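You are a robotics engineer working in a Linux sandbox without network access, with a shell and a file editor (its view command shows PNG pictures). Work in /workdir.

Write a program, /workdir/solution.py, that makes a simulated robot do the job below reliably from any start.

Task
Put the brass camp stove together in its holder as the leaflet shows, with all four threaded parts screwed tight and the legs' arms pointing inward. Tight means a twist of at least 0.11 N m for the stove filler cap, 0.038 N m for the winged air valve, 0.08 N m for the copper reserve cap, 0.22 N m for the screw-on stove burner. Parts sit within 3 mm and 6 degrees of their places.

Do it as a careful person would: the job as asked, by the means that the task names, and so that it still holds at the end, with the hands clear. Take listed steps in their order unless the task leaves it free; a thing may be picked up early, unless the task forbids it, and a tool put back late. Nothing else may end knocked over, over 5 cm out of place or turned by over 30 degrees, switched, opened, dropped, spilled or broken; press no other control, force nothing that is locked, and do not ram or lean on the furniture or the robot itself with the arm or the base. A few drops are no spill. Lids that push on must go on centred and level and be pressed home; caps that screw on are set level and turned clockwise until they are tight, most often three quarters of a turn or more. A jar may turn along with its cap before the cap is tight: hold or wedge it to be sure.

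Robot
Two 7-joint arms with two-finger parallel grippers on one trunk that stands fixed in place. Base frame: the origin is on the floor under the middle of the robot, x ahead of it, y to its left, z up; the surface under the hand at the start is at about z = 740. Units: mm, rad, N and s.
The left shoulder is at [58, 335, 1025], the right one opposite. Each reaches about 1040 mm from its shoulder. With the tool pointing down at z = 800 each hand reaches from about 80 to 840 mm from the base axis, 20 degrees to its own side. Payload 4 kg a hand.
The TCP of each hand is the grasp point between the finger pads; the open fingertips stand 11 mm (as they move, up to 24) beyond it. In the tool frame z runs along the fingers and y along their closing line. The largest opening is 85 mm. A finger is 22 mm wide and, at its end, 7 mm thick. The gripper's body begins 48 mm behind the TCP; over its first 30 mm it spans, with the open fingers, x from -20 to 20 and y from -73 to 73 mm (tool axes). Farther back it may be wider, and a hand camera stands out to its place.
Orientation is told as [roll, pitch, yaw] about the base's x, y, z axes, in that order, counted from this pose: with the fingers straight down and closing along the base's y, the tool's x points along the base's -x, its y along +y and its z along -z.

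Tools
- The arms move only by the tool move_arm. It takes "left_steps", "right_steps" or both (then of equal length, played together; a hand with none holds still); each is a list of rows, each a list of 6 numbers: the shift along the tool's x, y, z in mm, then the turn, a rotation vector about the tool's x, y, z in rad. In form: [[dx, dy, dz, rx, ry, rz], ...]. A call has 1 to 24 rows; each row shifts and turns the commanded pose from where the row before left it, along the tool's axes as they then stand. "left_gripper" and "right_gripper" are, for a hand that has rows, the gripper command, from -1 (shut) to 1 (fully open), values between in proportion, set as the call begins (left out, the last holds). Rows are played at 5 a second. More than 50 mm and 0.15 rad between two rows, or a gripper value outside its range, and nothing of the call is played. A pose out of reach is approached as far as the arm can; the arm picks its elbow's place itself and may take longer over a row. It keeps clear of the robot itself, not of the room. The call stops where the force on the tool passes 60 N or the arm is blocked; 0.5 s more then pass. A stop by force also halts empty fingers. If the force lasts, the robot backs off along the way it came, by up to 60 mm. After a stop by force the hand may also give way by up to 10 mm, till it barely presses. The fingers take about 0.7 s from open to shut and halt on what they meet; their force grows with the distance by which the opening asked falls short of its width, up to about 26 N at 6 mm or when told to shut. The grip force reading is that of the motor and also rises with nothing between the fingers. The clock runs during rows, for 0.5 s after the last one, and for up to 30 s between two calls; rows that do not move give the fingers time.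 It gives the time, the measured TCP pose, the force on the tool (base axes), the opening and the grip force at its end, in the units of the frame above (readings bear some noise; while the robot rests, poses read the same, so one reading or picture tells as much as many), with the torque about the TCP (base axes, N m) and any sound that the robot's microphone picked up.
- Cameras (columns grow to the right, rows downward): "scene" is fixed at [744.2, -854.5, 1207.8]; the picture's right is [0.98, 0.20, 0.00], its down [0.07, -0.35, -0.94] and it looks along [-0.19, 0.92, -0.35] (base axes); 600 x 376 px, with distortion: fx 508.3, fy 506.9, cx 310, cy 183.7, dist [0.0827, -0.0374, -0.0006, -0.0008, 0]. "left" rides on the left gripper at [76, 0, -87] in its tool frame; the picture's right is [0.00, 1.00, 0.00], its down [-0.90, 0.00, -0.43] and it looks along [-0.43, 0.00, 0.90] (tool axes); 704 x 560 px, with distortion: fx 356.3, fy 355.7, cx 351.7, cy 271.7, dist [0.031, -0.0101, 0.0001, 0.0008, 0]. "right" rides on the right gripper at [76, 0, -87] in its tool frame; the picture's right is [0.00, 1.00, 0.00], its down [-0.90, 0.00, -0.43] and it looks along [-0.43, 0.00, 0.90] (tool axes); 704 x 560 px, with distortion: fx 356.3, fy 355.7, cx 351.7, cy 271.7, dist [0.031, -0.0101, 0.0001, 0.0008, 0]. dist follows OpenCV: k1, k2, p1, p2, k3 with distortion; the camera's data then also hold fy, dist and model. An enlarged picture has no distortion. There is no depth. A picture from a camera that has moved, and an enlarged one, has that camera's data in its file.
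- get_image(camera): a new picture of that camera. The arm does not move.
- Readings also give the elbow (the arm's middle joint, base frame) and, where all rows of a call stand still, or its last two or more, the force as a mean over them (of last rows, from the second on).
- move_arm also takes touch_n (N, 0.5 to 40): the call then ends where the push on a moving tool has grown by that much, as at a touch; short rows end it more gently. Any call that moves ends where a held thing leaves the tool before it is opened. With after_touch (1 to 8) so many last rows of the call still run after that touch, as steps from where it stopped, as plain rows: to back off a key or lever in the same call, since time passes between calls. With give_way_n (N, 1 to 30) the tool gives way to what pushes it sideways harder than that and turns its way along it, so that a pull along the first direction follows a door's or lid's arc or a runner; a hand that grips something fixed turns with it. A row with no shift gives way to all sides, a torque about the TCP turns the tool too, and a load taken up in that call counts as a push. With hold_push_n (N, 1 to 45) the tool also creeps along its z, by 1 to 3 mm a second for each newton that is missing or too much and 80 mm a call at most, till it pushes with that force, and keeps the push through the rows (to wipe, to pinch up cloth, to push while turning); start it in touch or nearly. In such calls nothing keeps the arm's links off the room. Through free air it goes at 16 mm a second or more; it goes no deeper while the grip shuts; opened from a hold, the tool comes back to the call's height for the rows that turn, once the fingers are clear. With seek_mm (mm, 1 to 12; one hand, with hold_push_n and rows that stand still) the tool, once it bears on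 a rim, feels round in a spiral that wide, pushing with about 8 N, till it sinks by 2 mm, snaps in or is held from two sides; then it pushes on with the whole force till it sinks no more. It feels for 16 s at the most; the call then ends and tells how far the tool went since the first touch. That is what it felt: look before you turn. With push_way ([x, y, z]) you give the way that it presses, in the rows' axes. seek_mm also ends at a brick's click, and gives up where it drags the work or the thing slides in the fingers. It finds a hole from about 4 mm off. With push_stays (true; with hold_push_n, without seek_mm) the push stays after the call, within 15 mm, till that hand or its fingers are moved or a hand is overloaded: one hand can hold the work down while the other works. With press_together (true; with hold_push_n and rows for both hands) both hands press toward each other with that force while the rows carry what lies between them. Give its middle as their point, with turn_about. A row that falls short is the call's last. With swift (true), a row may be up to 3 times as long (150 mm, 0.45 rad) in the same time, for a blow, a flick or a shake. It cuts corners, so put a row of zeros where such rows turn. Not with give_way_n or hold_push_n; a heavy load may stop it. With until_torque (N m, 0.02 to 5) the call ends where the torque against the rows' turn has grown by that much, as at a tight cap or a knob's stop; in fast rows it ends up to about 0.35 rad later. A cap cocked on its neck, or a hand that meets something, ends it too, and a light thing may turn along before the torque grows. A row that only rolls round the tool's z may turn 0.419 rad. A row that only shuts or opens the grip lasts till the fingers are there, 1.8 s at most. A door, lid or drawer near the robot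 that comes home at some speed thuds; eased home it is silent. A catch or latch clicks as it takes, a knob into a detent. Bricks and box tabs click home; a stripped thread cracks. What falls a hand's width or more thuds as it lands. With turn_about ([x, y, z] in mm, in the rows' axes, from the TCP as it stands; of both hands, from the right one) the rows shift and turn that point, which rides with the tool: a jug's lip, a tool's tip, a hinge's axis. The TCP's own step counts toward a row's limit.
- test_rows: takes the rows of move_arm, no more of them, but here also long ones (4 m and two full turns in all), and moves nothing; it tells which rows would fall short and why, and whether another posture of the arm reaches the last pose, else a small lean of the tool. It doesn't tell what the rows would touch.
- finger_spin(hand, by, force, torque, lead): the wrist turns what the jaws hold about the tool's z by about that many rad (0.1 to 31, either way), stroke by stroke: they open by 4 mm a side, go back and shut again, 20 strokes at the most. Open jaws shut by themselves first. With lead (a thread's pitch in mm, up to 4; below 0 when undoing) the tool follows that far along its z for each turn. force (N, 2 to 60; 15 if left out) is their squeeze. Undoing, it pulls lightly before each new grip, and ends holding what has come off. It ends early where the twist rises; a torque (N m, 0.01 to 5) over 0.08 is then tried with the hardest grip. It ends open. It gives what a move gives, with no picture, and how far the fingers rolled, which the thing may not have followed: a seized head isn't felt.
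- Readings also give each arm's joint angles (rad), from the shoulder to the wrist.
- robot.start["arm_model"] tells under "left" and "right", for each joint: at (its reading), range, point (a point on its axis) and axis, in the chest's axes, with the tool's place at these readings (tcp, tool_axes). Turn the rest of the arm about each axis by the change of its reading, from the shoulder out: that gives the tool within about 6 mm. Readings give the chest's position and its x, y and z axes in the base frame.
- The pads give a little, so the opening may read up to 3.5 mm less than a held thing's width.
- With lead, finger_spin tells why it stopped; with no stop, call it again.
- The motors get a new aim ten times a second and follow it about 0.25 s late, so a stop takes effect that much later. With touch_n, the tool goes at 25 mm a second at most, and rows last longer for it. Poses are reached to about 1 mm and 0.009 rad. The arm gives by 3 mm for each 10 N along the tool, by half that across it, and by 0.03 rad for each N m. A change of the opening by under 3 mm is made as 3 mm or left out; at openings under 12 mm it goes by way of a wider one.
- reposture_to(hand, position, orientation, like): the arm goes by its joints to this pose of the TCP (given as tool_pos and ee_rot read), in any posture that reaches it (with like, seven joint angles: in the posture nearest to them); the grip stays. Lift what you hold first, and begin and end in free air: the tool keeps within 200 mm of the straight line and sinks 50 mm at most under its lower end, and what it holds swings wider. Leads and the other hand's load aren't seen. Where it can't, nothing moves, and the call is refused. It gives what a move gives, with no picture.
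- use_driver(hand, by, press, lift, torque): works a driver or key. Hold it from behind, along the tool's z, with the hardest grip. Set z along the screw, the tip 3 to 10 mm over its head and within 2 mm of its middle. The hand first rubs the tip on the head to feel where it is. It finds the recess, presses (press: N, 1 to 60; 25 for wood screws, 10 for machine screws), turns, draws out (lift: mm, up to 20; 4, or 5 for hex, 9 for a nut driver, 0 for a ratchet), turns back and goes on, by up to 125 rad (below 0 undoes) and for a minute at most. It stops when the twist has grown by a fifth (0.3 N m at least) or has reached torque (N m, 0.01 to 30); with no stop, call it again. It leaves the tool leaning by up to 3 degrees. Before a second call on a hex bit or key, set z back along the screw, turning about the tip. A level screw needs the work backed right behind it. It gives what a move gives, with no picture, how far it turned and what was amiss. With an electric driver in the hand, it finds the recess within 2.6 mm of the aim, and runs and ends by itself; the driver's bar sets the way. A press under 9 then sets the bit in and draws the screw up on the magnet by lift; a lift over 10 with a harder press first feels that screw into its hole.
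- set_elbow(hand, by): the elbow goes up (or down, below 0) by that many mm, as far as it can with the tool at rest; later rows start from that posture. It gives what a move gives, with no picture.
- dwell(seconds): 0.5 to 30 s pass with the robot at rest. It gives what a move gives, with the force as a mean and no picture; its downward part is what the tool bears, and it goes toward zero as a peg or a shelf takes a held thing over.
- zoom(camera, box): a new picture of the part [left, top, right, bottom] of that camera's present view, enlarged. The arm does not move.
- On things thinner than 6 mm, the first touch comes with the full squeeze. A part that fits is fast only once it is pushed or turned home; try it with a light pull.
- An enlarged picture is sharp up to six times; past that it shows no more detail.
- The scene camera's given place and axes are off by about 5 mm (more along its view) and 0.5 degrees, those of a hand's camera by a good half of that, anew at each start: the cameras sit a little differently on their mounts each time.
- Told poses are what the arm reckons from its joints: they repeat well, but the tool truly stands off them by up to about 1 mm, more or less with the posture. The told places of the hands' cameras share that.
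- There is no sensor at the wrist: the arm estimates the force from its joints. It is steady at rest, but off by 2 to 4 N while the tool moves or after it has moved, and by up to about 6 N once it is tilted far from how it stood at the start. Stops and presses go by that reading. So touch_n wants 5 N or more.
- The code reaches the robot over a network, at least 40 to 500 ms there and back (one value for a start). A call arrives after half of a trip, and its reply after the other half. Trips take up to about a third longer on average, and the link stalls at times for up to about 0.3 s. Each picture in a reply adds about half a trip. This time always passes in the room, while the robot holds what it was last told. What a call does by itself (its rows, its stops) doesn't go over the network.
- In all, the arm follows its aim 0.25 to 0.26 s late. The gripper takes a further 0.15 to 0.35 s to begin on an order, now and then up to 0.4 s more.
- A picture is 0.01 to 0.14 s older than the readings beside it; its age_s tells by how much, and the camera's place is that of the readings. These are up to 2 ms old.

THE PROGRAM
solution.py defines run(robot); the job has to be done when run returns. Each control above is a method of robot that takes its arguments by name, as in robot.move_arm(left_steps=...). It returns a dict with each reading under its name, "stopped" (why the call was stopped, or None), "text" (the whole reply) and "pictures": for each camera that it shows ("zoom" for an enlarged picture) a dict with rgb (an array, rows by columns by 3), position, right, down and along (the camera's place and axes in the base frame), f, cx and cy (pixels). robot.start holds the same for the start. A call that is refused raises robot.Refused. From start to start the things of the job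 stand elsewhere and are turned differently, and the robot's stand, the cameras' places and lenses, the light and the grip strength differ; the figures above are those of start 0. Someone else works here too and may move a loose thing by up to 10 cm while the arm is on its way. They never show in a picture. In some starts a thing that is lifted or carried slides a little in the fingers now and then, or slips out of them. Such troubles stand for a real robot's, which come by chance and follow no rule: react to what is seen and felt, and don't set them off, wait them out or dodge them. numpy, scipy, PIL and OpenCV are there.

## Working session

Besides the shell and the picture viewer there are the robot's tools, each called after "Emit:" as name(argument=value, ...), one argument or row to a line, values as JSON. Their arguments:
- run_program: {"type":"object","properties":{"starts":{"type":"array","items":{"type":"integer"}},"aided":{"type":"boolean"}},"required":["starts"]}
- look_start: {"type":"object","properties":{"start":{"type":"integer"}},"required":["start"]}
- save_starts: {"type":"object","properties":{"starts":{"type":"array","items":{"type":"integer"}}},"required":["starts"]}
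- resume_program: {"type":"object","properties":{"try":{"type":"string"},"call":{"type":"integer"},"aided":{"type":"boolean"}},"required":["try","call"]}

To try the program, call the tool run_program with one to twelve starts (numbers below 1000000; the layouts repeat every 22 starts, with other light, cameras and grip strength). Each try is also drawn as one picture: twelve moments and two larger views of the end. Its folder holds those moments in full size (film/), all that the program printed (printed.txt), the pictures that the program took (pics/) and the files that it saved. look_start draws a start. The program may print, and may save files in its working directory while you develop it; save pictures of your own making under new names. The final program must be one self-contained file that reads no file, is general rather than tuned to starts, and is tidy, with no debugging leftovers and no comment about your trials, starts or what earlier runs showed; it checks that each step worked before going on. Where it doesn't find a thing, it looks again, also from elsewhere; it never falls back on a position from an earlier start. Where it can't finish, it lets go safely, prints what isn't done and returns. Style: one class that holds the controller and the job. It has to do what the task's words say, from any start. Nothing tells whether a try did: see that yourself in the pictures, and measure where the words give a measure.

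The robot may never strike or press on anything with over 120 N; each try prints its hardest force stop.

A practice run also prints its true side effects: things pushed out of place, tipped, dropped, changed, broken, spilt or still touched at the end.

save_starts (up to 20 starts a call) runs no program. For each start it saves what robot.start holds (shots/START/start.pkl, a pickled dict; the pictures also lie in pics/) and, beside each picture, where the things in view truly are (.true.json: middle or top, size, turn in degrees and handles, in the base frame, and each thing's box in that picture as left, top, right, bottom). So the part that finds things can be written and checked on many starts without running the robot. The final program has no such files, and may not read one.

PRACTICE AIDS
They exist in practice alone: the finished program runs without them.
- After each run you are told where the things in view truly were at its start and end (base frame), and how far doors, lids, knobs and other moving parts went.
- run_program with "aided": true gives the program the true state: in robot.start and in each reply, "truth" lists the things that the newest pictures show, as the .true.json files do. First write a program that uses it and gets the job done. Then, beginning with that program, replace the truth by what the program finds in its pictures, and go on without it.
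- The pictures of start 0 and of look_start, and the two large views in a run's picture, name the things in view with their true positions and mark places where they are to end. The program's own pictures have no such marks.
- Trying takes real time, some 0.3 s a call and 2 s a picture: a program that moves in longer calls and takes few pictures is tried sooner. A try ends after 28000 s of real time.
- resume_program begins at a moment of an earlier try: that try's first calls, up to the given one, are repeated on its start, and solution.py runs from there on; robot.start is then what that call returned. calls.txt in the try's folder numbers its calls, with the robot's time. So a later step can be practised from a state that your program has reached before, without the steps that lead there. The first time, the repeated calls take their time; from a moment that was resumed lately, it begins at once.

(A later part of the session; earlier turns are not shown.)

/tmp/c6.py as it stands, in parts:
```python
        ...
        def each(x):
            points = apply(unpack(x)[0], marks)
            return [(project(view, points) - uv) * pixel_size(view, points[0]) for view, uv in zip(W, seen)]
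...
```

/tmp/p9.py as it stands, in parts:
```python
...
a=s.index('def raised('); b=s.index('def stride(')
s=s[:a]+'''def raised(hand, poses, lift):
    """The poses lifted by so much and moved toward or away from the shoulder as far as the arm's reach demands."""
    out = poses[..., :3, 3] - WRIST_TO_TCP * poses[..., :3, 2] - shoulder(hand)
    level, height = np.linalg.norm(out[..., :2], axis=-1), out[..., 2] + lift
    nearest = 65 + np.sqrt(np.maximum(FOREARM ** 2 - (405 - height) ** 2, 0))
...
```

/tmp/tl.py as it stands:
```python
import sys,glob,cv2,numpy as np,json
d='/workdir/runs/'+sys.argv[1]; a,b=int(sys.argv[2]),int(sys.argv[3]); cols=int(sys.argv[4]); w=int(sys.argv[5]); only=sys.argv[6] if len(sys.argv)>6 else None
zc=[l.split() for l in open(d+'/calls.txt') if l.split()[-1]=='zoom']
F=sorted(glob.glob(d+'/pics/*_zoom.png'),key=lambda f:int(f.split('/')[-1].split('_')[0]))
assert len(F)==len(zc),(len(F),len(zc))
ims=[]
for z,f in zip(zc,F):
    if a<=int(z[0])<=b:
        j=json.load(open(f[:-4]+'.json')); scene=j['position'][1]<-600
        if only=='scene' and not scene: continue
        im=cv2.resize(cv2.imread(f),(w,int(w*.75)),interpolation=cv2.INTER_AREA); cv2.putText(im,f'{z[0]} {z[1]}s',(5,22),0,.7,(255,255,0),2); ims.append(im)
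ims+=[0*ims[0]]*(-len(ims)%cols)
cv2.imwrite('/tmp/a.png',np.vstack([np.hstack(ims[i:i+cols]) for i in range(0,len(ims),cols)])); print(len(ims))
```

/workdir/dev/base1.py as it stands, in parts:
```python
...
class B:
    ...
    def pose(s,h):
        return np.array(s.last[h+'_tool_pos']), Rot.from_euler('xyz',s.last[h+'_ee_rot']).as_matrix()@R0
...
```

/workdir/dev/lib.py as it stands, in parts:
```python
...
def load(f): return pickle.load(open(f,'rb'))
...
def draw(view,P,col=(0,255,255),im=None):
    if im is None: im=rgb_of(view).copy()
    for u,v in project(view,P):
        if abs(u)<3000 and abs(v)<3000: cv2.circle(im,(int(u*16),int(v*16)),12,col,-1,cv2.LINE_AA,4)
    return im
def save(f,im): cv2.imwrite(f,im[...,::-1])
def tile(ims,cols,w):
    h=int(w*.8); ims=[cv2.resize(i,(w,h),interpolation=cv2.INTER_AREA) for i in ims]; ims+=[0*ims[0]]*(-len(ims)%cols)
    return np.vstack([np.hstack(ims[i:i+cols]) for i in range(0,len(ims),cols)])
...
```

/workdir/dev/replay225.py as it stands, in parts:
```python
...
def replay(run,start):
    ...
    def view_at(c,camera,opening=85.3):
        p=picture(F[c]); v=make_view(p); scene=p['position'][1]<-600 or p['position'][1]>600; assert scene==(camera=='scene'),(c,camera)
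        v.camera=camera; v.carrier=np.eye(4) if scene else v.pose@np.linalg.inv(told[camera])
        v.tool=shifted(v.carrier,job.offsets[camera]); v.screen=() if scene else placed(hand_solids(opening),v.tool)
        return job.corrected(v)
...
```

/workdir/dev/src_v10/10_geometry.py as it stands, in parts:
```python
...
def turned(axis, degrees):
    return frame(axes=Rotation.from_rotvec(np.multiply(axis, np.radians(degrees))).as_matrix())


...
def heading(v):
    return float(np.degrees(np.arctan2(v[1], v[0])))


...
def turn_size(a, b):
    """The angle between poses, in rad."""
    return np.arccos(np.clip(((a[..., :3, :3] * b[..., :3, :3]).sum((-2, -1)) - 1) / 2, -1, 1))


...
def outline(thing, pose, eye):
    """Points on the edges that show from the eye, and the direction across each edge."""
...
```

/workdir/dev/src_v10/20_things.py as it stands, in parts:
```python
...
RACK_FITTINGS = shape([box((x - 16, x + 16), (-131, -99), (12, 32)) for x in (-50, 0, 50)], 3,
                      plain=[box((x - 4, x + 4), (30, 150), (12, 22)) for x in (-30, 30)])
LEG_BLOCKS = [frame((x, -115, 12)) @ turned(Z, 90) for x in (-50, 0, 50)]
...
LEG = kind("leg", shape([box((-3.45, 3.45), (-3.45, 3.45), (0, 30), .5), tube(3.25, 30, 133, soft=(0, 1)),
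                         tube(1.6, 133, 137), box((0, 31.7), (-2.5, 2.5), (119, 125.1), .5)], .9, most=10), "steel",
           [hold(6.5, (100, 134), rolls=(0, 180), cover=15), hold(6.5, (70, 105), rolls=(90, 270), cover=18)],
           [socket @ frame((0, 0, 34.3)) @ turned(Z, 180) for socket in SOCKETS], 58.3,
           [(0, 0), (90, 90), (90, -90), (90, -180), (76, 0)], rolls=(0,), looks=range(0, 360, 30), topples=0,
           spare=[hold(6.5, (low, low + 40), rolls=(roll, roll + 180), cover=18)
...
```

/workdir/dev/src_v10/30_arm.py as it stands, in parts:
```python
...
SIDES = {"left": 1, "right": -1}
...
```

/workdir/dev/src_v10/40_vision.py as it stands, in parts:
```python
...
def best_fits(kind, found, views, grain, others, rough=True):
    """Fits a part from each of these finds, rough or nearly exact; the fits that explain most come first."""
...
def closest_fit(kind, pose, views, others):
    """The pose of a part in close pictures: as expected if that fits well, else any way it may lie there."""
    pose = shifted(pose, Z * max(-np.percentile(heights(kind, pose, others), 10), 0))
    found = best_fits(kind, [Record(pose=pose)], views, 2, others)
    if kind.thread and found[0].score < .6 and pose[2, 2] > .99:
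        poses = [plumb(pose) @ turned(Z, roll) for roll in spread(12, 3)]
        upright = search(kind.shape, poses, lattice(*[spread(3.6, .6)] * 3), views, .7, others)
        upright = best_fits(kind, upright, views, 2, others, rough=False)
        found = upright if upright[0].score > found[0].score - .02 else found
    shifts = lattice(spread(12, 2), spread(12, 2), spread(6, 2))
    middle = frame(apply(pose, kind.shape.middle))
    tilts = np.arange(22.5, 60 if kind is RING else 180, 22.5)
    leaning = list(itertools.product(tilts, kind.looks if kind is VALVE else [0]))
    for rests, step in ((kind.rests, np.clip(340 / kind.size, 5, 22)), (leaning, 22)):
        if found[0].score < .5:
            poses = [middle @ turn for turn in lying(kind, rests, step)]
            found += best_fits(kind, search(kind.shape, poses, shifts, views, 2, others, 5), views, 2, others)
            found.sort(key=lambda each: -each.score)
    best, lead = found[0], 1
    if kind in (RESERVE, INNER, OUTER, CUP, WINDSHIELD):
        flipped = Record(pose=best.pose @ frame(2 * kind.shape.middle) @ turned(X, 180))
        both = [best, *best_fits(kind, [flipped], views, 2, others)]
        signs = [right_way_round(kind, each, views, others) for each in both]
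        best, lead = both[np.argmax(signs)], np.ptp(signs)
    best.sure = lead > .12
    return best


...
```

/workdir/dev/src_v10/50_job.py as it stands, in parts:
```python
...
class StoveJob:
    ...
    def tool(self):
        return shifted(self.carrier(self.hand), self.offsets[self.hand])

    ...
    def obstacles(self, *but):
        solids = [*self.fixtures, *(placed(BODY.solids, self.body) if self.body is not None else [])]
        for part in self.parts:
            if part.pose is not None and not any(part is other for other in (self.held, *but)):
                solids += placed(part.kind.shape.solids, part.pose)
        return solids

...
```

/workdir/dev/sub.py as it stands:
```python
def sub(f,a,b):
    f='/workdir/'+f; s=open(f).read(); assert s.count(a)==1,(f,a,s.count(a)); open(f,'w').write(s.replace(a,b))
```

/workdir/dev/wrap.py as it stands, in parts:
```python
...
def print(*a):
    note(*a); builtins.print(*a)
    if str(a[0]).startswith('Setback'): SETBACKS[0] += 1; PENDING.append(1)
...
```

View /workdir/runs/057_start236/film.png

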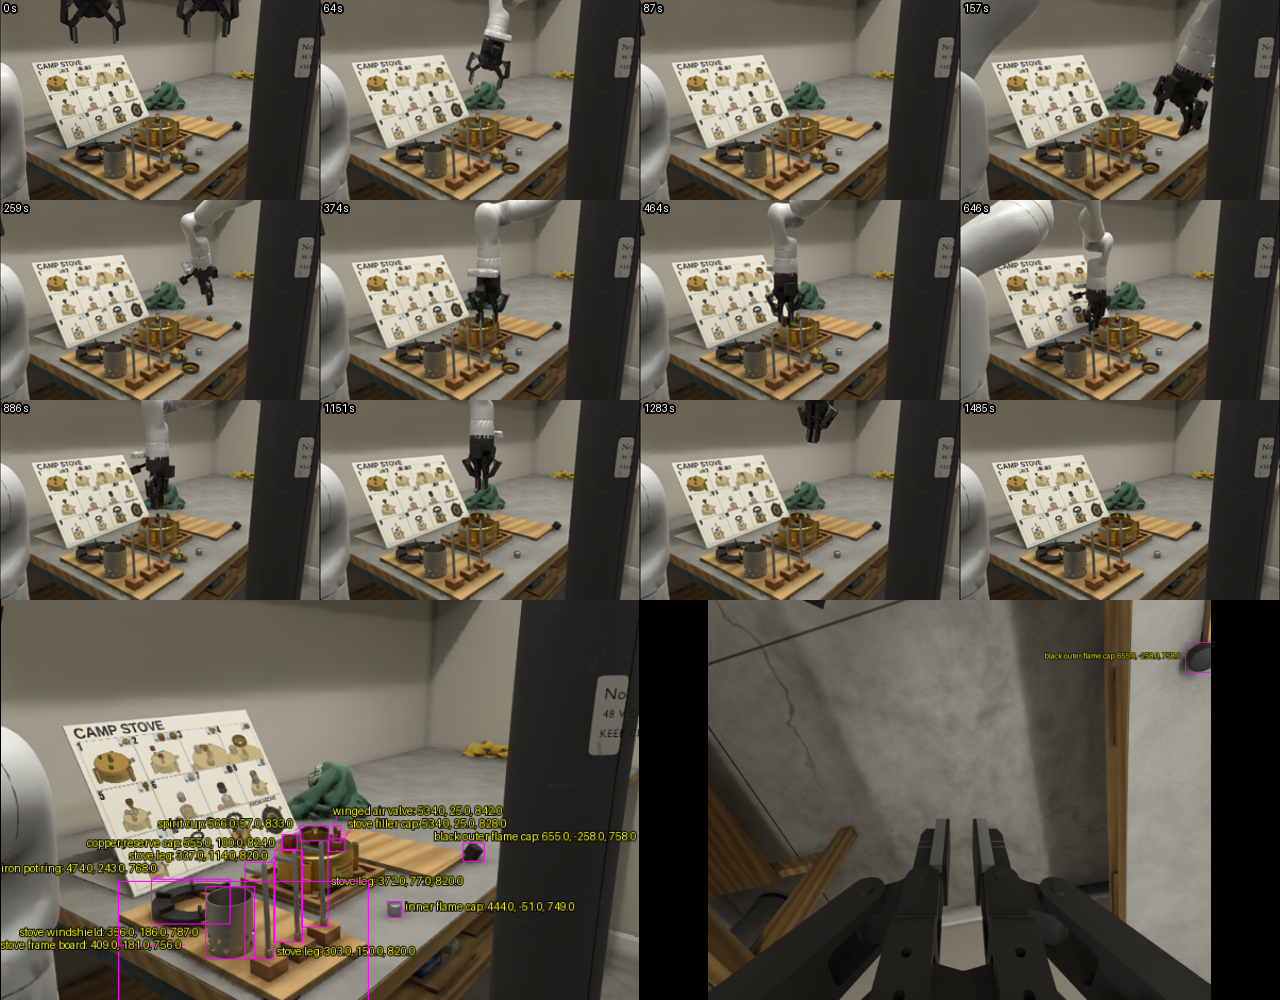

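```bash
cd /workdir; export OMP_NUM_THREADS=1 OPENBLAS_NUM_THREADS=1; cat > /tmp/r1.py <<'E'
__name__='x'
exec(open('/workdir/dev/replay225.py').read())
replay('057_start225',225)
hole=job.rack@LEG_BLOCKS[2]
print('hole',hole[:3,3],heading(hole[:3,0]))
others=job.obstacles()
for hand in ('left','right'):
  for calls in ((1012,1015),(1024,1027),(1038,1041),(1052,1055)):
    V=[view_at(c,hand,20) for c in calls]
    f=closest_fit(LEG,hole,V,others)
    print(hand,calls,'closest',f.pose[:3,3],round(heading(f.pose[:3,0]),1),round(f.score,3),round(f.share,3),f.count)
    for r in (0,90,180,270):
        f=best_fits(LEG,[Record(pose=hole@turned(Z,r))],V,2,others)[0]
        print('   ',r,f.pose[:3,3],round(heading(f.pose[:3,0]),1),round(f.score,3),round(f.share,3),f.count,round(f.surplus,1),round(f.tint,2))
E
python3 /tmp/r1.py; awk '$NF=="zoom" && $1>560 {printf "%s:%s ", $1, $2}' runs/057_start236/calls.txt
```

```text
[439.71 -10.06 749.  ] {'left': array([ 0.13,  0.13, -0.14]), 'right': array([-0.13, -0.13,  0.09]), 'scene': array([0., 0., 0.])} [419.1  163.47 740.  ] -91.43511247250164 [array([305.39, 216.33, 752.  ]), array([304.14, 166.35, 752.  ]), array([302.89, 116.36, 752.  ])]
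hole [302.89 116.36 752.  ] -1.4351124725016573
left (1012, 1015) closest [300.35 122.94 750.81] 60.8 0.413 0.45 267
    0 [299.39 126.12 754.37] -10.8 0.358 0.384 314 -5.0 0.9
    90 [299.11 126.64 752.61] 96.4 0.335 0.359 316 -12.8 0.9
    180 [299.94 123.5  751.05] -173.1 0.337 0.362 313 -12.0 0.9
    270 [299.15 125.84 747.44] -92.3 0.235 0.342 301 -17.4 0.9
left (1024, 1027) closest [306.13 121.33 751.54] -95.1 0.491 0.529 304
    0 [309.15 121.21 748.23] -1.6 0.282 0.395 288 -1.4 0.8
    90 [300.18 121.55 748.31] 97.2 0.248 0.348 278 -14.3 0.74
    180 [308.95 121.27 748.23] 177.6 0.255 0.358 276 -11.7 0.79
    270 [309.06 121.31 747.91] -93.9 0.247 0.354 290 -13.4 0.76
left (1038, 1041) closest [301.51 116.94 752.62] -1.6 0.733 0.787 317
    0 [301.51 116.94 752.62] -1.6 0.733 0.787 317 122.8 0.91
    90 [301.46 117.02 752.69] 96.4 0.579 0.623 309 68.8 0.9
    180 [301.5  116.93 752.86] 179.3 0.574 0.616 322 69.4 0.91
    270 [301.6  116.89 752.47] -100.2 0.523 0.56 326 52.3 0.91
left (1052, 1055) closest [301.21 115.78 752.55] -1.3 0.685 0.734 328
    0 [301.21 115.78 752.55] -1.3 0.685 0.734 328 109.5 0.89
    90 [301.24 115.55 752.93] 100.5 0.529 0.568 320 53.7 0.9
    180 [301.26 115.67 752.99] -173.7 0.569 0.611 315 66.5 0.9
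    270 [301.28 115.7  752.75] -104.9 0.532 0.571 320 54.8 0.89
right (1012, 1015) closest [300.98 118.87 752.22] -3.3 0.528 0.567 313
    0 [300.98 118.87 752.22] -3.3 0.528 0.567 313 52.4 0.89
    90 [301.04 117.74 750.9 ] 103.2 0.43 0.462 317 19.6 0.89
    180 [301.09 117.69 750.67] 173.2 0.455 0.49 300 27.0 0.9
    270 [301.11 117.76 750.87] -96.1 0.458 0.493 302 28.1 0.89
right (1024, 1027) closest [301.26 116.84 753.55] -2.4 0.679 0.733 293
    0 [301.26 116.84 753.55] -2.4 0.679 0.733 293 97.5 0.91
    90 [301.29 116.93 753.72] 97.4 0.51 0.548 308 45.7 0.92
    180 [301.15 116.85 753.58] 176.4 0.554 0.6 280 56.0 0.91
    270 [301.25 116.81 753.65] -95.3 0.571 0.614 308 65.9 0.93
right (1038, 1041) closest [295.58 118.34 750.04] -3.2 0.552 0.592 319
    0 [295.58 118.34 750.04] -3.2 0.552 0.592 319 61.3 0.86
    90 [295.68 118.25 751.83] 90.2 0.46 0.494 313 29.5 0.85
    180 [295.69 118.1  748.62] 174.3 0.378 0.526 317 39.9 0.87
    270 [295.46 118.35 750.25] -94.6 0.418 0.448 327 15.8 0.85
right (1052, 1055) closest [302.59 112.87 747.17] 0.3 0.434 0.63 318
    0 [302.59 112.87 747.17] 0.3 0.434 0.63 318 73.2 0.86
    90 [302.91 113.74 749.06] 97.8 0.35 0.487 312 27.2 0.87
    180 [302.84 113.45 748.65] 176.9 0.382 0.532 304 40.3 0.87
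    270 [302.91 113.47 748.71] -104.3 0.368 0.511 315 35.1 0.87
564:983.5 567:987.4 571:997.1 574:1010.9 578:1021.6 581:1028.1 584:1034.2 587:1038.8 591:1052.9 594:1058.8 597:1062.2 601:1076.8 604:1083.3 607:1087.1 610:1093.7 613:1099.5 616:1102.6 619:1109.2 622:1116.2 625:1122.4 628:1127.6 631:1133.5 634:1136.7 637:1142.7 640:1151.0 643:1155.4 646:1160.4 649:1166.7 652:1170.1 655:1176.5 658:1185.0 661:1188.4 664:1195.3 667:1202.5 670:1207.0 674:1214.9 677:1219.6 680:1223.5 683:1227.9 686:1231.0 689:1235.5 693:1242.7 696:1246.0 699:1249.0 702:1255.0 705:1277.1 709:1287.4 712:1294.2 715:1300.7 718:1304.1 721:1311.4 724:1317.8 727:1321.7 730:1329.9 733:1336.5 736:1339.9 739:1346.6 742:1354.1 745:1357.9 748:1363.7 751:1370.5 754:1374.4 758:1386.3 761:1393.0 764:1396.7 767:1404.3 770:1410.5 773:1415.3 776:1422.8 779:1431.4 782:1435.6 786:1448.9 789:1457.3 793:1469.6 796:1476.3 
```

```bash
cd /workdir; sed -n 520,575p runs/057_start236/calls.txt | tr '\n' ';'; python3 /tmp/tl.py 057_start236 505 600 5 380
```

```text
520 912.7 s move_arm;521 913.8 s dwell;522 913.8 s zoom;523 930.0 s move_arm;524 932.6 s move_arm;525 933.7 s dwell;526 933.7 s zoom;527 935.5 s move_arm;528 937.7 s move_arm;529 938.5 s move_arm;530 939.3 s move_arm;531 940.1 s move_arm;532 941.9 s move_arm;533 943.3 s move_arm;534 946.4 s move_arm;535 947.5 s dwell;536 947.6 s zoom;537 949.1 s move_arm;538 950.5 s move_arm;539 953.0 s move_arm;540 954.1 s move_arm;541 955.5 s move_arm;542 957.0 s move_arm;543 958.1 s dwell;544 958.1 s zoom;545 961.2 s move_arm;546 962.3 s dwell;547 962.4 s zoom;548 965.3 s move_arm;549 966.4 s dwell;550 966.4 s zoom;551 967.5 s move_arm;552 969.7 s move_arm;553 970.5 s move_arm;554 971.2 s move_arm;555 972.0 s move_arm;556 973.7 s move_arm;557 975.0 s move_arm;558 976.7 s move_arm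;559 978.8 s dwell;560 980.0 s move_arm;561 981.3 s move_arm;562 982.4 s move_arm;563 983.5 s dwell;564 983.5 s zoom;565 986.2 s move_arm;566 987.3 s dwell;567 987.4 s zoom;568 993.0 s move_arm;569 996.0 s move_arm;570 997.0 s dwell;571 997.1 s zoom;572 1009.7 s move_arm;573 1010.8 s dwell;574 1010.9 s zoom;575 1016.4 s move_arm;25
```

View /tmp/a.png

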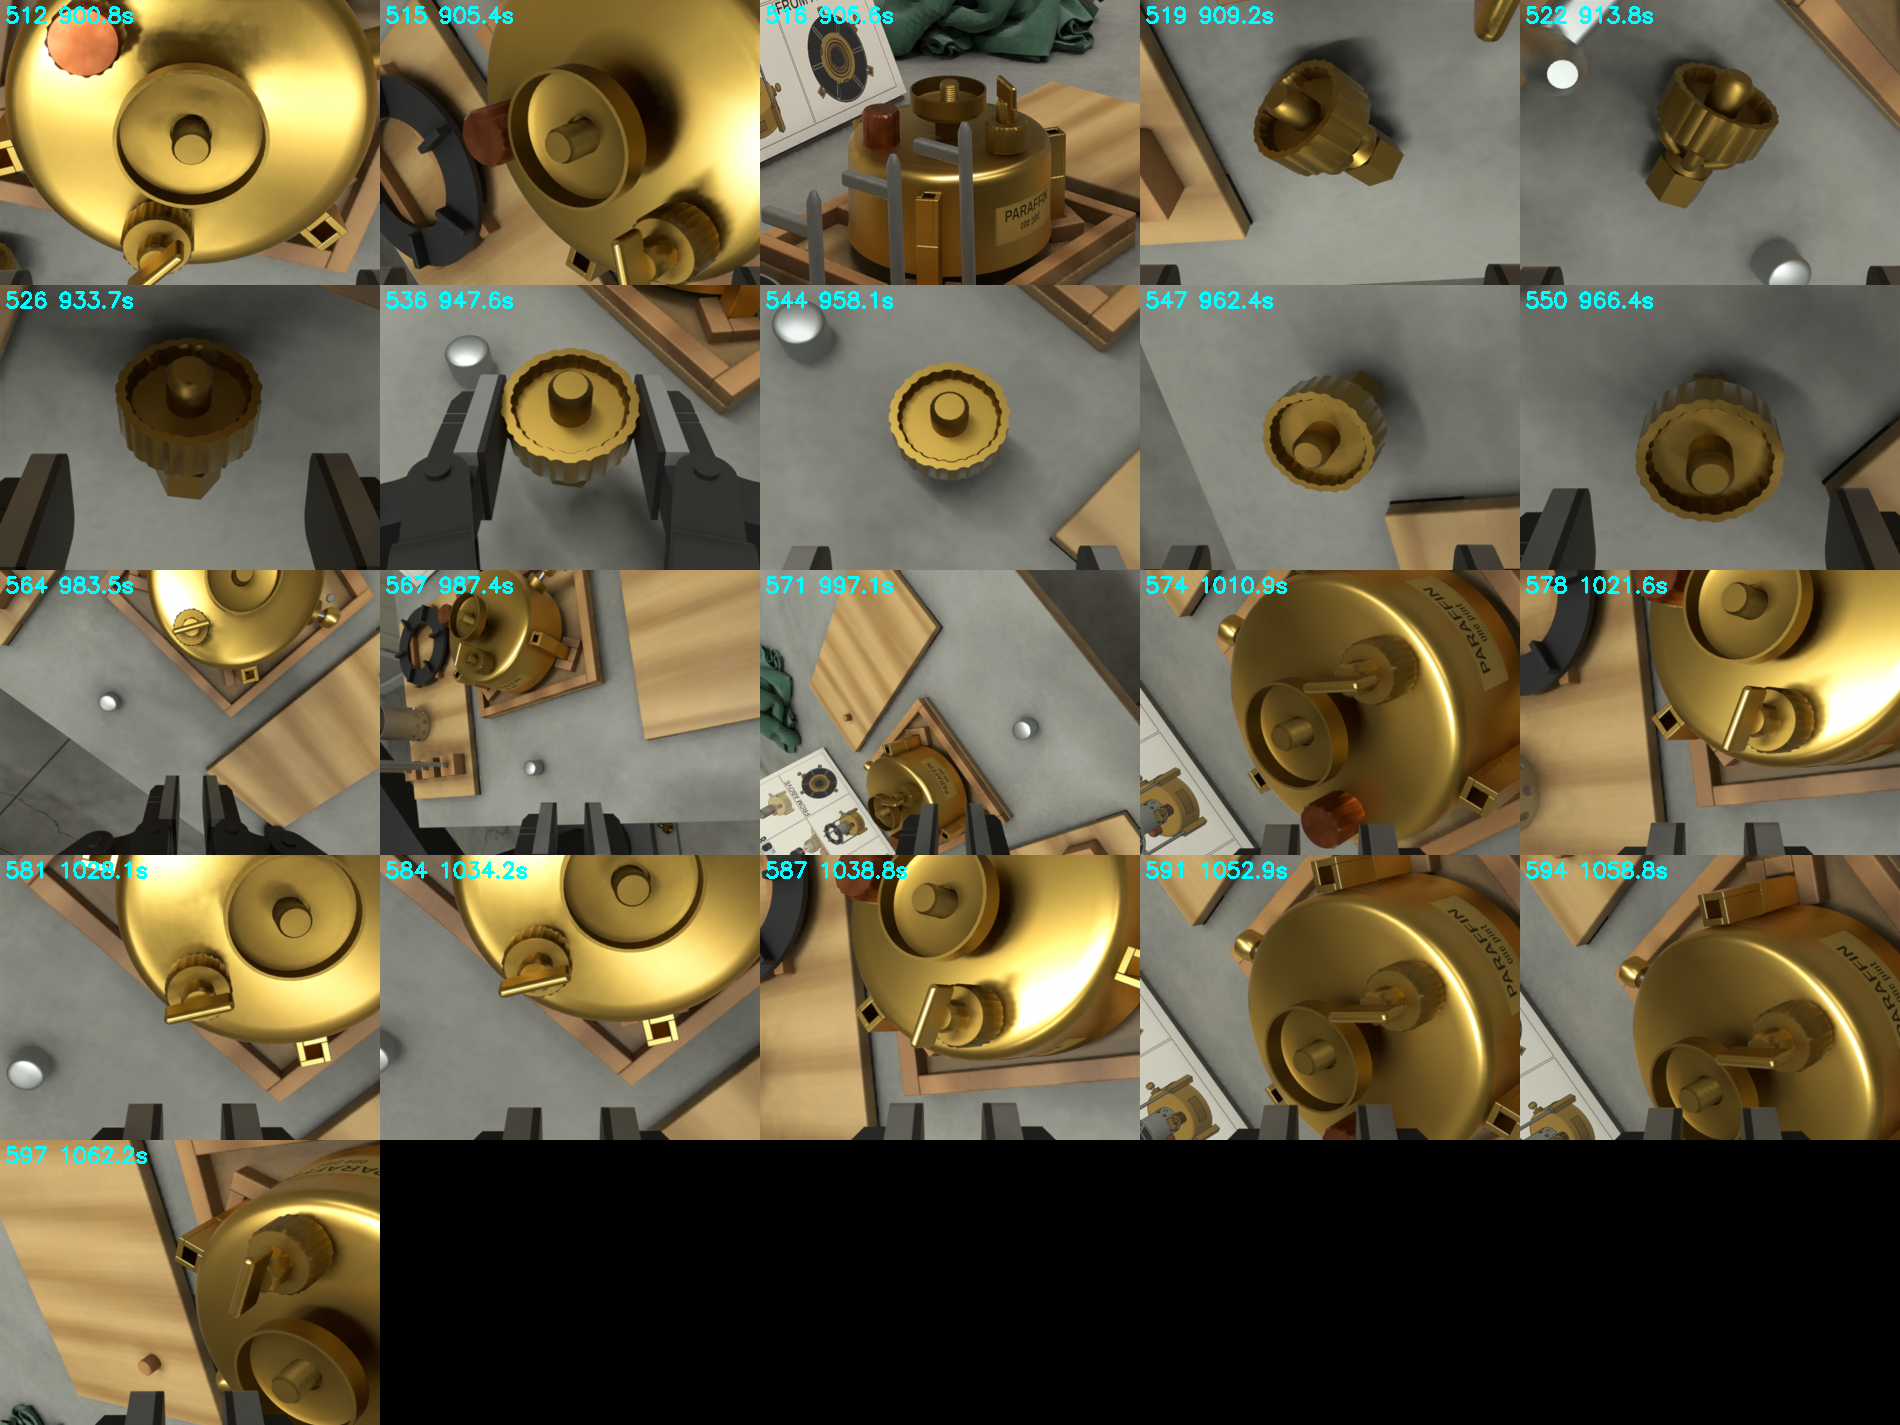

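```bash
cd /workdir; cat src/30_arm.py | sed -n 95,240p
```

```text
        balls += grid((-4, 4), [side * (half + 9.5)], tip - np.arange(10, 38, 6), 4)
        for a, b in (((half + 9, tip - 45), (13, -81)), ((half + 25, tip - 50), (60, -82))):
            balls += [(x, side * y, z, 10) for x in (-11, 0, 11) for y, z in np.linspace(a, b, 5)]
    return np.array(balls)


def clearance(hand, poses, balls, solids, limit=25.0):
    """For each tool pose, the least room between the arm with its balls and the table or the solids."""
    arm = posture(hand, poses)
    forearm = arm.wrist[:, None] + np.linspace(.12, 1, 8)[:, None] * (arm.elbow - arm.wrist)[:, None]
    centres = np.concatenate([balls[:, :3] @ poses[:, :3, :3].transpose(0, 2, 1) + poses[:, None, :3, 3], forearm], 1)
    radii = np.r_[balls[:, 3], np.linspace(60, 95, 8)]
    room = np.minimum((centres[..., 2] - radii).min(1, initial=1e4) - TABLE, limit)
    groups = np.arange(0, len(radii), 12)
    low = np.minimum.reduceat(centres - radii[:, None], groups, 1)
    high = np.maximum.reduceat(centres + radii[:, None], groups, 1)
    for s in solids:
        middle = apply(s.pose, Z * sum(s.z) / 2)
        extent = np.abs(s.pose[:3, 2]) * (s.z[1] - s.z[0]) / 2 + s.radius * np.linalg.norm(s.pose[:3, :2], axis=1)
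        apart = np.maximum(low - (middle + extent), middle - extent - high).max(2)
        pose, group = np.nonzero(apart < room[:, None])
        if len(pose):
            ball = np.minimum(groups[group, None] + np.arange(12), len(radii) - 1)
            np.minimum.at(room, pose, (distance([s], centres[pose[:, None], ball]) - radii[ball]).min(1))
    return room


def load_balls(kind, in_hand):
    """Balls without radius on the edges and the round walls of a held part, in the tool frame."""
    flanks = kind.shape.flanks[:, None]
    walls = (flanks[..., :3] + flanks[..., 6:] * circle(17)).reshape(-1, 3)
    points = np.vstack([each[::len(each) // 120 + 1] for each in (kind.shape.points, walls)])
    return np.c_[apply(in_hand, points), np.zeros(len(points))]


def parking(hand):
    return attitude(60 * SIDES[hand], 0, (420, 500 * SIDES[hand], 1060))


def raised(hand, poses, lift):
    """The poses lifted by so much and moved toward or away from the shoulder as far as the arm's reach demands."""
    out = poses[..., :3, 3] - WRIST_TO_TCP * poses[..., :3, 2] - shoulder(hand)
    level, height = np.linalg.norm(out[..., :2], axis=-1), out[..., 2] + lift
    nearest = 72 + np.sqrt(np.maximum(FOREARM ** 2 - (405 - height) ** 2, 0))
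    farthest = np.sqrt(np.maximum(725 ** 2 - height ** 2, 0))
    poses = poses.copy()
    poses[..., :3, 3] += Z * lift + unit(out * [1, 1, 0]) * (np.clip(level, nearest, farthest) - level)[..., None]
    return poses


def stride(a, b):
    """About how far the hand's parts move between poses."""
    return np.maximum(gap_between(a, b), 175 * turn_size(a, b))


def lifted_way(hand, line, balls, solids, margin, strain, load):
    """The best way along a line of tool poses that rises above it where there is more room, or None.

    It keeps the margin to the solids and uses up so much strain of the arm's reserve in reach.
    A load, given by its size, is carried low and slowly, so that it comes to no harm if it slips,
    and a large one with a wide berth, as it may slide and swing far in the fingers.
    """
    lifts = np.arange(0, max(1100 - line[:, 2, 3].min(), 30), 12)
    poses = np.concatenate([raised(hand, line, lift) for lift in lifts])
    index = np.arange(len(poses)).reshape(len(lifts), -1)
    here, there = index[0, [0, -1]]
    poses[[here, there]] = line[[0, -1]]
    arm, room = posture(hand, poses), clearance(hand, poses, balls, solids, 60)
    needed = np.minimum(*(room[end] - .5 + margin / 90 * stride(poses, poses[end]) for end in (here, there)))
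    good = (room > np.minimum(needed, margin)) & (arm.slack + strain > min(0, arm.slack[[here, there]].min() - .05))
    berth = max(22, .85 * load) if load else 35
    toll = 1 + (berth / np.maximum(room, 3)) ** 3 + bool(load) * (poses[:, 2, 3] - TABLE) / 100
    a, b = np.hstack([(one.ravel(), other.ravel()) for one, other in (
        (index[:, :-1], index[:, 1:]), (index[:-1], index[1:]),
        (index[:-1, :-1], index[1:, 1:]), (index[1:, :-1], index[:-1, 1:]))])
    joined = good[a] & good[b] & (abs(arm.wrist_angles[a] - arm.wrist_angles[b]).max(1) < .25)
    a, b = a[joined], b[joined]
    graph = sparse.csr_matrix(((stride(poses[a], poses[b]) + .1) * (toll[a] + toll[b]), (a, b)), (len(poses),) * 2)
    onward = csgraph.dijkstra(graph, False, there, return_predecessors=True)[1]
    way = [poses[here]]
    while here != there:
        if onward[here] < 0:
            return None
        ahead = poses[onward[here]]
        if gap_between(way[-1], ahead) > np.clip(.8 * room[here], 17.5, 25 if load else 48) \
                or turn_size(way[-1], ahead) > .145:
            way.append(poses[here])
        here = onward[here]
    return [*way[1:], poses[there]]


def route(hand, start, goal, balls, solids, load):
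    """Poses from start to goal that keep the arm in reach and clear of the solids, or None."""
    if clearance(hand, goal[None], balls, solids)[0] < 0:
        return None
    back = frame((0, 0, -70))
    middle = (start + goal)[:3, 3] / 2
    detours = [[], [start @ back, goal @ back]]
    detours += [[start @ back, attitude(yaw, 0, at), goal @ back]
                for at in (middle, (520, 80 * SIDES[hand], middle[2])) for yaw in (0, 90, 270, 180)]
    for care, detour, by_joints in itertools.product(((14, 0), (6, .06), (3, .15)), detours, (False, True)):
        stops = [start, *detour, goal]
        line = np.concatenate([sweep(hand, a, b, by_joints) for a, b in zip(stops, stops[1:])])
        if abs(np.diff(posture(hand, line).wrist_angles, axis=0)).max() < 1:
            way = lifted_way(hand, line, balls, solids, *care, load)
            if way:
                return way
    return None


def effort(hand, poses, start):
    """About how many seconds it takes to get to each pose."""
    winding = abs(posture(hand, poses).wrist_angles - posture(hand, start[None]).wrist_angles).max(1)
    return np.max([gap_between(start, poses) / 150, turn_size(start, poses) / .5, winding / .5], axis=0)


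def standpoints(hand, point, backs, balls, solids, lowest):
    """Free tool poses that point at the point from these distances."""
    leans = [np.eye(4)] + [turned(Z, at) @ turned(Y, tilt) @ turned(Z, -at)
                           for tilt in (20, 40) for at in range(0, 360, 45)]
    poses = np.array([frame(point) @ lean @ attitude(yaw) @ frame((0, 0, -back))
                      for lean in leans for yaw in range(0, 360, 30) for back in backs])
    poses = poses[(posture(hand, poses).slack > .15) & (poses[:, 2, 3] > lowest)]
    return poses[clearance(hand, poses, balls, solids) > 20]


def pick_standpoints(hand, poses, start, points, solids, count, twist=0.0, axis=Z):
    """Some poses near each other that show the points from different sides, none of them square to the axis.

    With twist, the poses are also differently turned.
    """
    if not len(poses):
        return []
    eyes = (poses @ CAMERA)[:, :3, 3]
    sights = unit(eyes - points.mean(0))
    rays = np.repeat(eyes, len(points), 0)
    covered = hidden(solids, np.tile(points, (len(eyes), 1)), rays).reshape(len(eyes), -1).mean(1)
    cost = 30 * covered + 25 * np.maximum(.72 - sights[:, 2], 0) + np.linalg.norm(eyes - points.mean(0), axis=1) / 60
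    cost += 25 * np.maximum(.5 - abs(sights @ axis), 0)
    sights = np.c_[sights, twist * poses[:, :3, 0]]
    apart, chosen = np.full(len(poses), .85 + twist), []
    for _ in range(count):
        best = np.argmin(cost + effort(hand, poses, chosen[-1] if chosen else start) - 16 * apart)
        chosen.append(poses[best])
        apart = np.minimum(apart, np.linalg.norm(sights - sights[best], axis=1))
    return chosen
```

```bash
cd /workdir; export OMP_NUM_THREADS=1 OPENBLAS_NUM_THREADS=1; python3 - <<'E'
exec(open('/workdir/dev/sub.py').read())
sub('src/40_vision.py','''    best, lead = found[0], 1
''','''    best, lead = found[0], 1
    if kind is LEG:
        rolled = [Record(pose=best.pose @ turned(Z, roll)) for roll in range(0, 360, 15)]
        best, *rest = best_fits(kind, rolled, views, 2, others)
        rivals = [each.score for each in rest if turn_size(each.pose, best.pose) > .4]
        lead = 1.5 * (best.score - max(rivals, default=0))
''')
E
cat > /tmp/r1.py <<'E'
__name__='x'
exec(open('/workdir/dev/replay225.py').read())
replay('057_start225',225)
hole=job.rack@LEG_BLOCKS[2]
others=job.obstacles()
for hand,c in (('left',1012),('right',1012),('left',1015),('right',1015)):
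    f=best_fits(LEG,[Record(pose=hole)],[view_at(c,hand,20)],2,others)[0]; print(hand,c,f.pose[:3,3],round(heading(f.pose[:3,0]),1),round(f.score,3))
for hand,calls in (('left',(1012,1015)),('right',(1012,1015)),('right',(1024,1027)),('left',(1038,1041)),('left',(1052,1055)),('left',(1064,1067)),('left',(1078,1081))):
    V=[view_at(c,hand,20) for c in calls]
    for r in (0,90,-90):
        t=time.time(); f=closest_fit(LEG,hole@turned(Z,r),V,others)
        print(hand,calls,r,'closest',f.pose[:3,3],round(heading(f.pose[:3,0]),1),round(f.score,3),round(f.share,3),f.count,f.sure,round(time.time()-t,1))
E
python3 /tmp/r1.py; ls runs/*/log.pkl | tail -40 | tr '\n' ' '
```

```text
[439.71 -10.06 749.  ] {'left': array([ 0.13,  0.13, -0.14]), 'right': array([-0.13, -0.13,  0.09]), 'scene': array([0., 0., 0.])} [419.1  163.47 740.  ] -91.43511247250164 [array([305.39, 216.33, 752.  ]), array([304.14, 166.35, 752.  ]), array([302.89, 116.36, 752.  ])]
left 1012 [297.84 121.95 750.25] -1.4 0.642
right 1012 [300.96 118.87 748.27] -1.4 0.484
left 1015 [302.77 117.67 757.23] -3.0 0.617
right 1015 [301.76 116.12 752.59] -2.7 0.639
left (1012, 1015) 0 closest [299.37 125.78 752.08] -4.8 0.418 0.449 312 False 9.3
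left (1012, 1015) 90 closest [299.37 125.78 752.08] -4.8 0.418 0.449 312 False 9.9
left (1012, 1015) -90 closest [299.37 125.78 752.08] -4.8 0.418 0.449 312 False 9.8
right (1012, 1015) 0 closest [300.98 118.86 752.23] -3.4 0.532 0.571 313 False 0.7
right (1012, 1015) 90 closest [300.96 118.34 751.92] -4.9 0.555 0.596 312 False 6.3
right (1012, 1015) -90 closest [300.96 118.34 751.92] -4.9 0.555 0.596 312 False 6.1
right (1024, 1027) 0 closest [301.27 116.86 753.6 ] -2.5 0.683 0.74 285 True 0.8
right (1024, 1027) 90 closest [301.27 116.86 753.58] -2.4 0.679 0.734 285 True 0.8
right (1024, 1027) -90 closest [301.27 116.86 753.58] -2.4 0.678 0.733 286 True 0.7
left (1038, 1041) 0 closest [301.52 116.94 752.62] -1.6 0.733 0.787 317 True 0.7
left (1038, 1041) 90 closest [301.52 116.95 752.61] -1.6 0.733 0.787 317 True 0.8
left (1038, 1041) -90 closest [301.51 116.94 752.61] -1.6 0.734 0.788 317 True 0.8
left (1052, 1055) 0 closest [301.19 115.77 752.53] -1.3 0.682 0.731 328 True 0.7
left (1052, 1055) 90 closest [301.2  115.77 752.53] -1.2 0.685 0.734 328 True 0.8
left (1052, 1055) -90 closest [301.2  115.77 752.55] -1.3 0.683 0.731 328 True 0.8
left (1064, 1067) 0 closest [301.43 116.75 752.68] -1.8 0.709 0.762 317 True 0.8
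left (1064, 1067) 90 closest [301.42 116.76 752.67] -1.8 0.709 0.761 317 True 0.8
left (1064, 1067) -90 closest [301.43 116.75 752.68] -1.9 0.709 0.761 317 True 0.8
left (1078, 1081) 0 closest [301.2  116.08 752.48] -1.7 0.733 0.786 329 True 0.8
left (1078, 1081) 90 closest [301.21 116.08 752.48] -1.7 0.733 0.785 329 True 0.7
left (1078, 1081) -90 closest [301.21 116.08 752.5 ] -1.7 0.733 0.785 329 True 0.8
runs/041_start7/log.pkl runs/041_start9/log.pkl runs/045_start110/log.pkl runs/045_start113/log.pkl runs/045_start117/log.pkl runs/045_start12/log.pkl runs/045_start120/log.pkl runs/045_start15/log.pkl runs/045_start19/log.pkl runs/045_start199/log.pkl runs/045_start2/log.pkl runs/045_start25/log.pkl runs/045_start26/log.pkl runs/045_start50/log.pkl runs/046_start0/log.pkl runs/046_start11/log.pkl runs/046_start12/log.pkl runs/046_start15/log.pkl runs/046_start17/log.pkl runs/046_start19/log.pkl runs/046_start2/log.pkl runs/046_start20/log.pkl runs/046_start21/log.pkl runs/046_start4/log.pkl runs/046_start6/log.pkl runs/046_start8/log.pkl runs/049_start11/log.pkl runs/049_start113/log.pkl runs/049_start116/log.pkl runs/049_start12/log.pkl runs/049_start120/log.pkl runs/049_start124/log.pkl runs/049_start15/log.pkl runs/049_start19/log.pkl runs/049_start2/log.pkl runs/049_start25/log.pkl runs/049_start4/log.pkl runs/049_start49/log.pkl runs/055_start214/log.pkl runs/056_start214/log.pkl 
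```

```bash
cd /workdir; export OMP_NUM_THREADS=1 OPENBLAS_NUM_THREADS=1; cat > /tmp/r2.py <<'E'
__name__='x'
exec(open('/workdir/dev/replay225.py').read())
replay('057_start225',225)
hole=job.rack@LEG_BLOCKS[2]
others=job.obstacles()
leg=closest_fit(LEG,hole,[view_at(c,'left',20) for c in (1038,1041)],others).pose
ims=[]
for hand in ('left','right'):
  for c in (1012,1015,1018):
    v=view_at(c,hand,20)
    im=draw(v,outline(LEG.shape,leg,v.pose[:3,3])[0]); im=draw(v,outline(RACK_FITTINGS,job.rack,v.pose[:3,3])[0],(255,0,0),im)
    print(hand,c,v.tool[:3,3],v.f,json.load(open(F[c][:-4]+'.json')).get('age_s'))
    ims.append(im)
print([job.lenses[h].f for h in SIDES])
save('/tmp/a.png',tile(ims,3,620))
E
python3 /tmp/r2.py; sed -n 1003,1025p runs/057_start225/calls.txt | tr '\n' ';'
```

```text
[439.71 -10.06 749.  ] {'left': array([ 0.13,  0.13, -0.14]), 'right': array([-0.13, -0.13,  0.09]), 'scene': array([0., 0., 0.])} [419.1  163.47 740.  ] -91.43511247250164 [array([305.39, 216.33, 752.  ]), array([304.14, 166.35, 752.  ]), array([302.89, 116.36, 752.  ])]
left 1012 [302.98 117.86 987.9 ] [765.2 765.2] 0.136
left 1015 [303.18  19.85 951.45] [765. 765.] 0.132
left 1018 [309.54 118.78 920.46] [677.5 677.5] 0.122
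right 1012 [303.61 117.16 988.14] [765.2 765.2] 0.136
right 1015 [302.99  18.83 951.05] [765. 765.] 0.132
right 1018 [308.3  118.48 920.75] [677.5 677.5] 0.122
[array([356.3, 355.7]), array([356.3, 355.7])]
1003 1681.2 s move_arm;1004 1682.4 s dwell;1005 1682.5 s zoom;1006 1686.5 s move_arm;1007 1687.6 s dwell;1008 1687.8 s zoom;1009 1688.1 s zoom;1010 1689.9 s move_arm;1011 1691.1 s dwell;1012 1691.2 s zoom;1013 1694.0 s move_arm;1014 1695.1 s dwell;1015 1695.3 s zoom;1016 1707.5 s move_arm;1017 1708.7 s dwell;1018 1708.8 s zoom;1019 1710.0 s move_arm;1020 1711.5 s move_arm;1021 1712.5 s move_arm;1022 1714.2 s move_arm;1023 1715.4 s dwell;1024 1715.5 s zoom;1025 1718.7 s move_arm;
```

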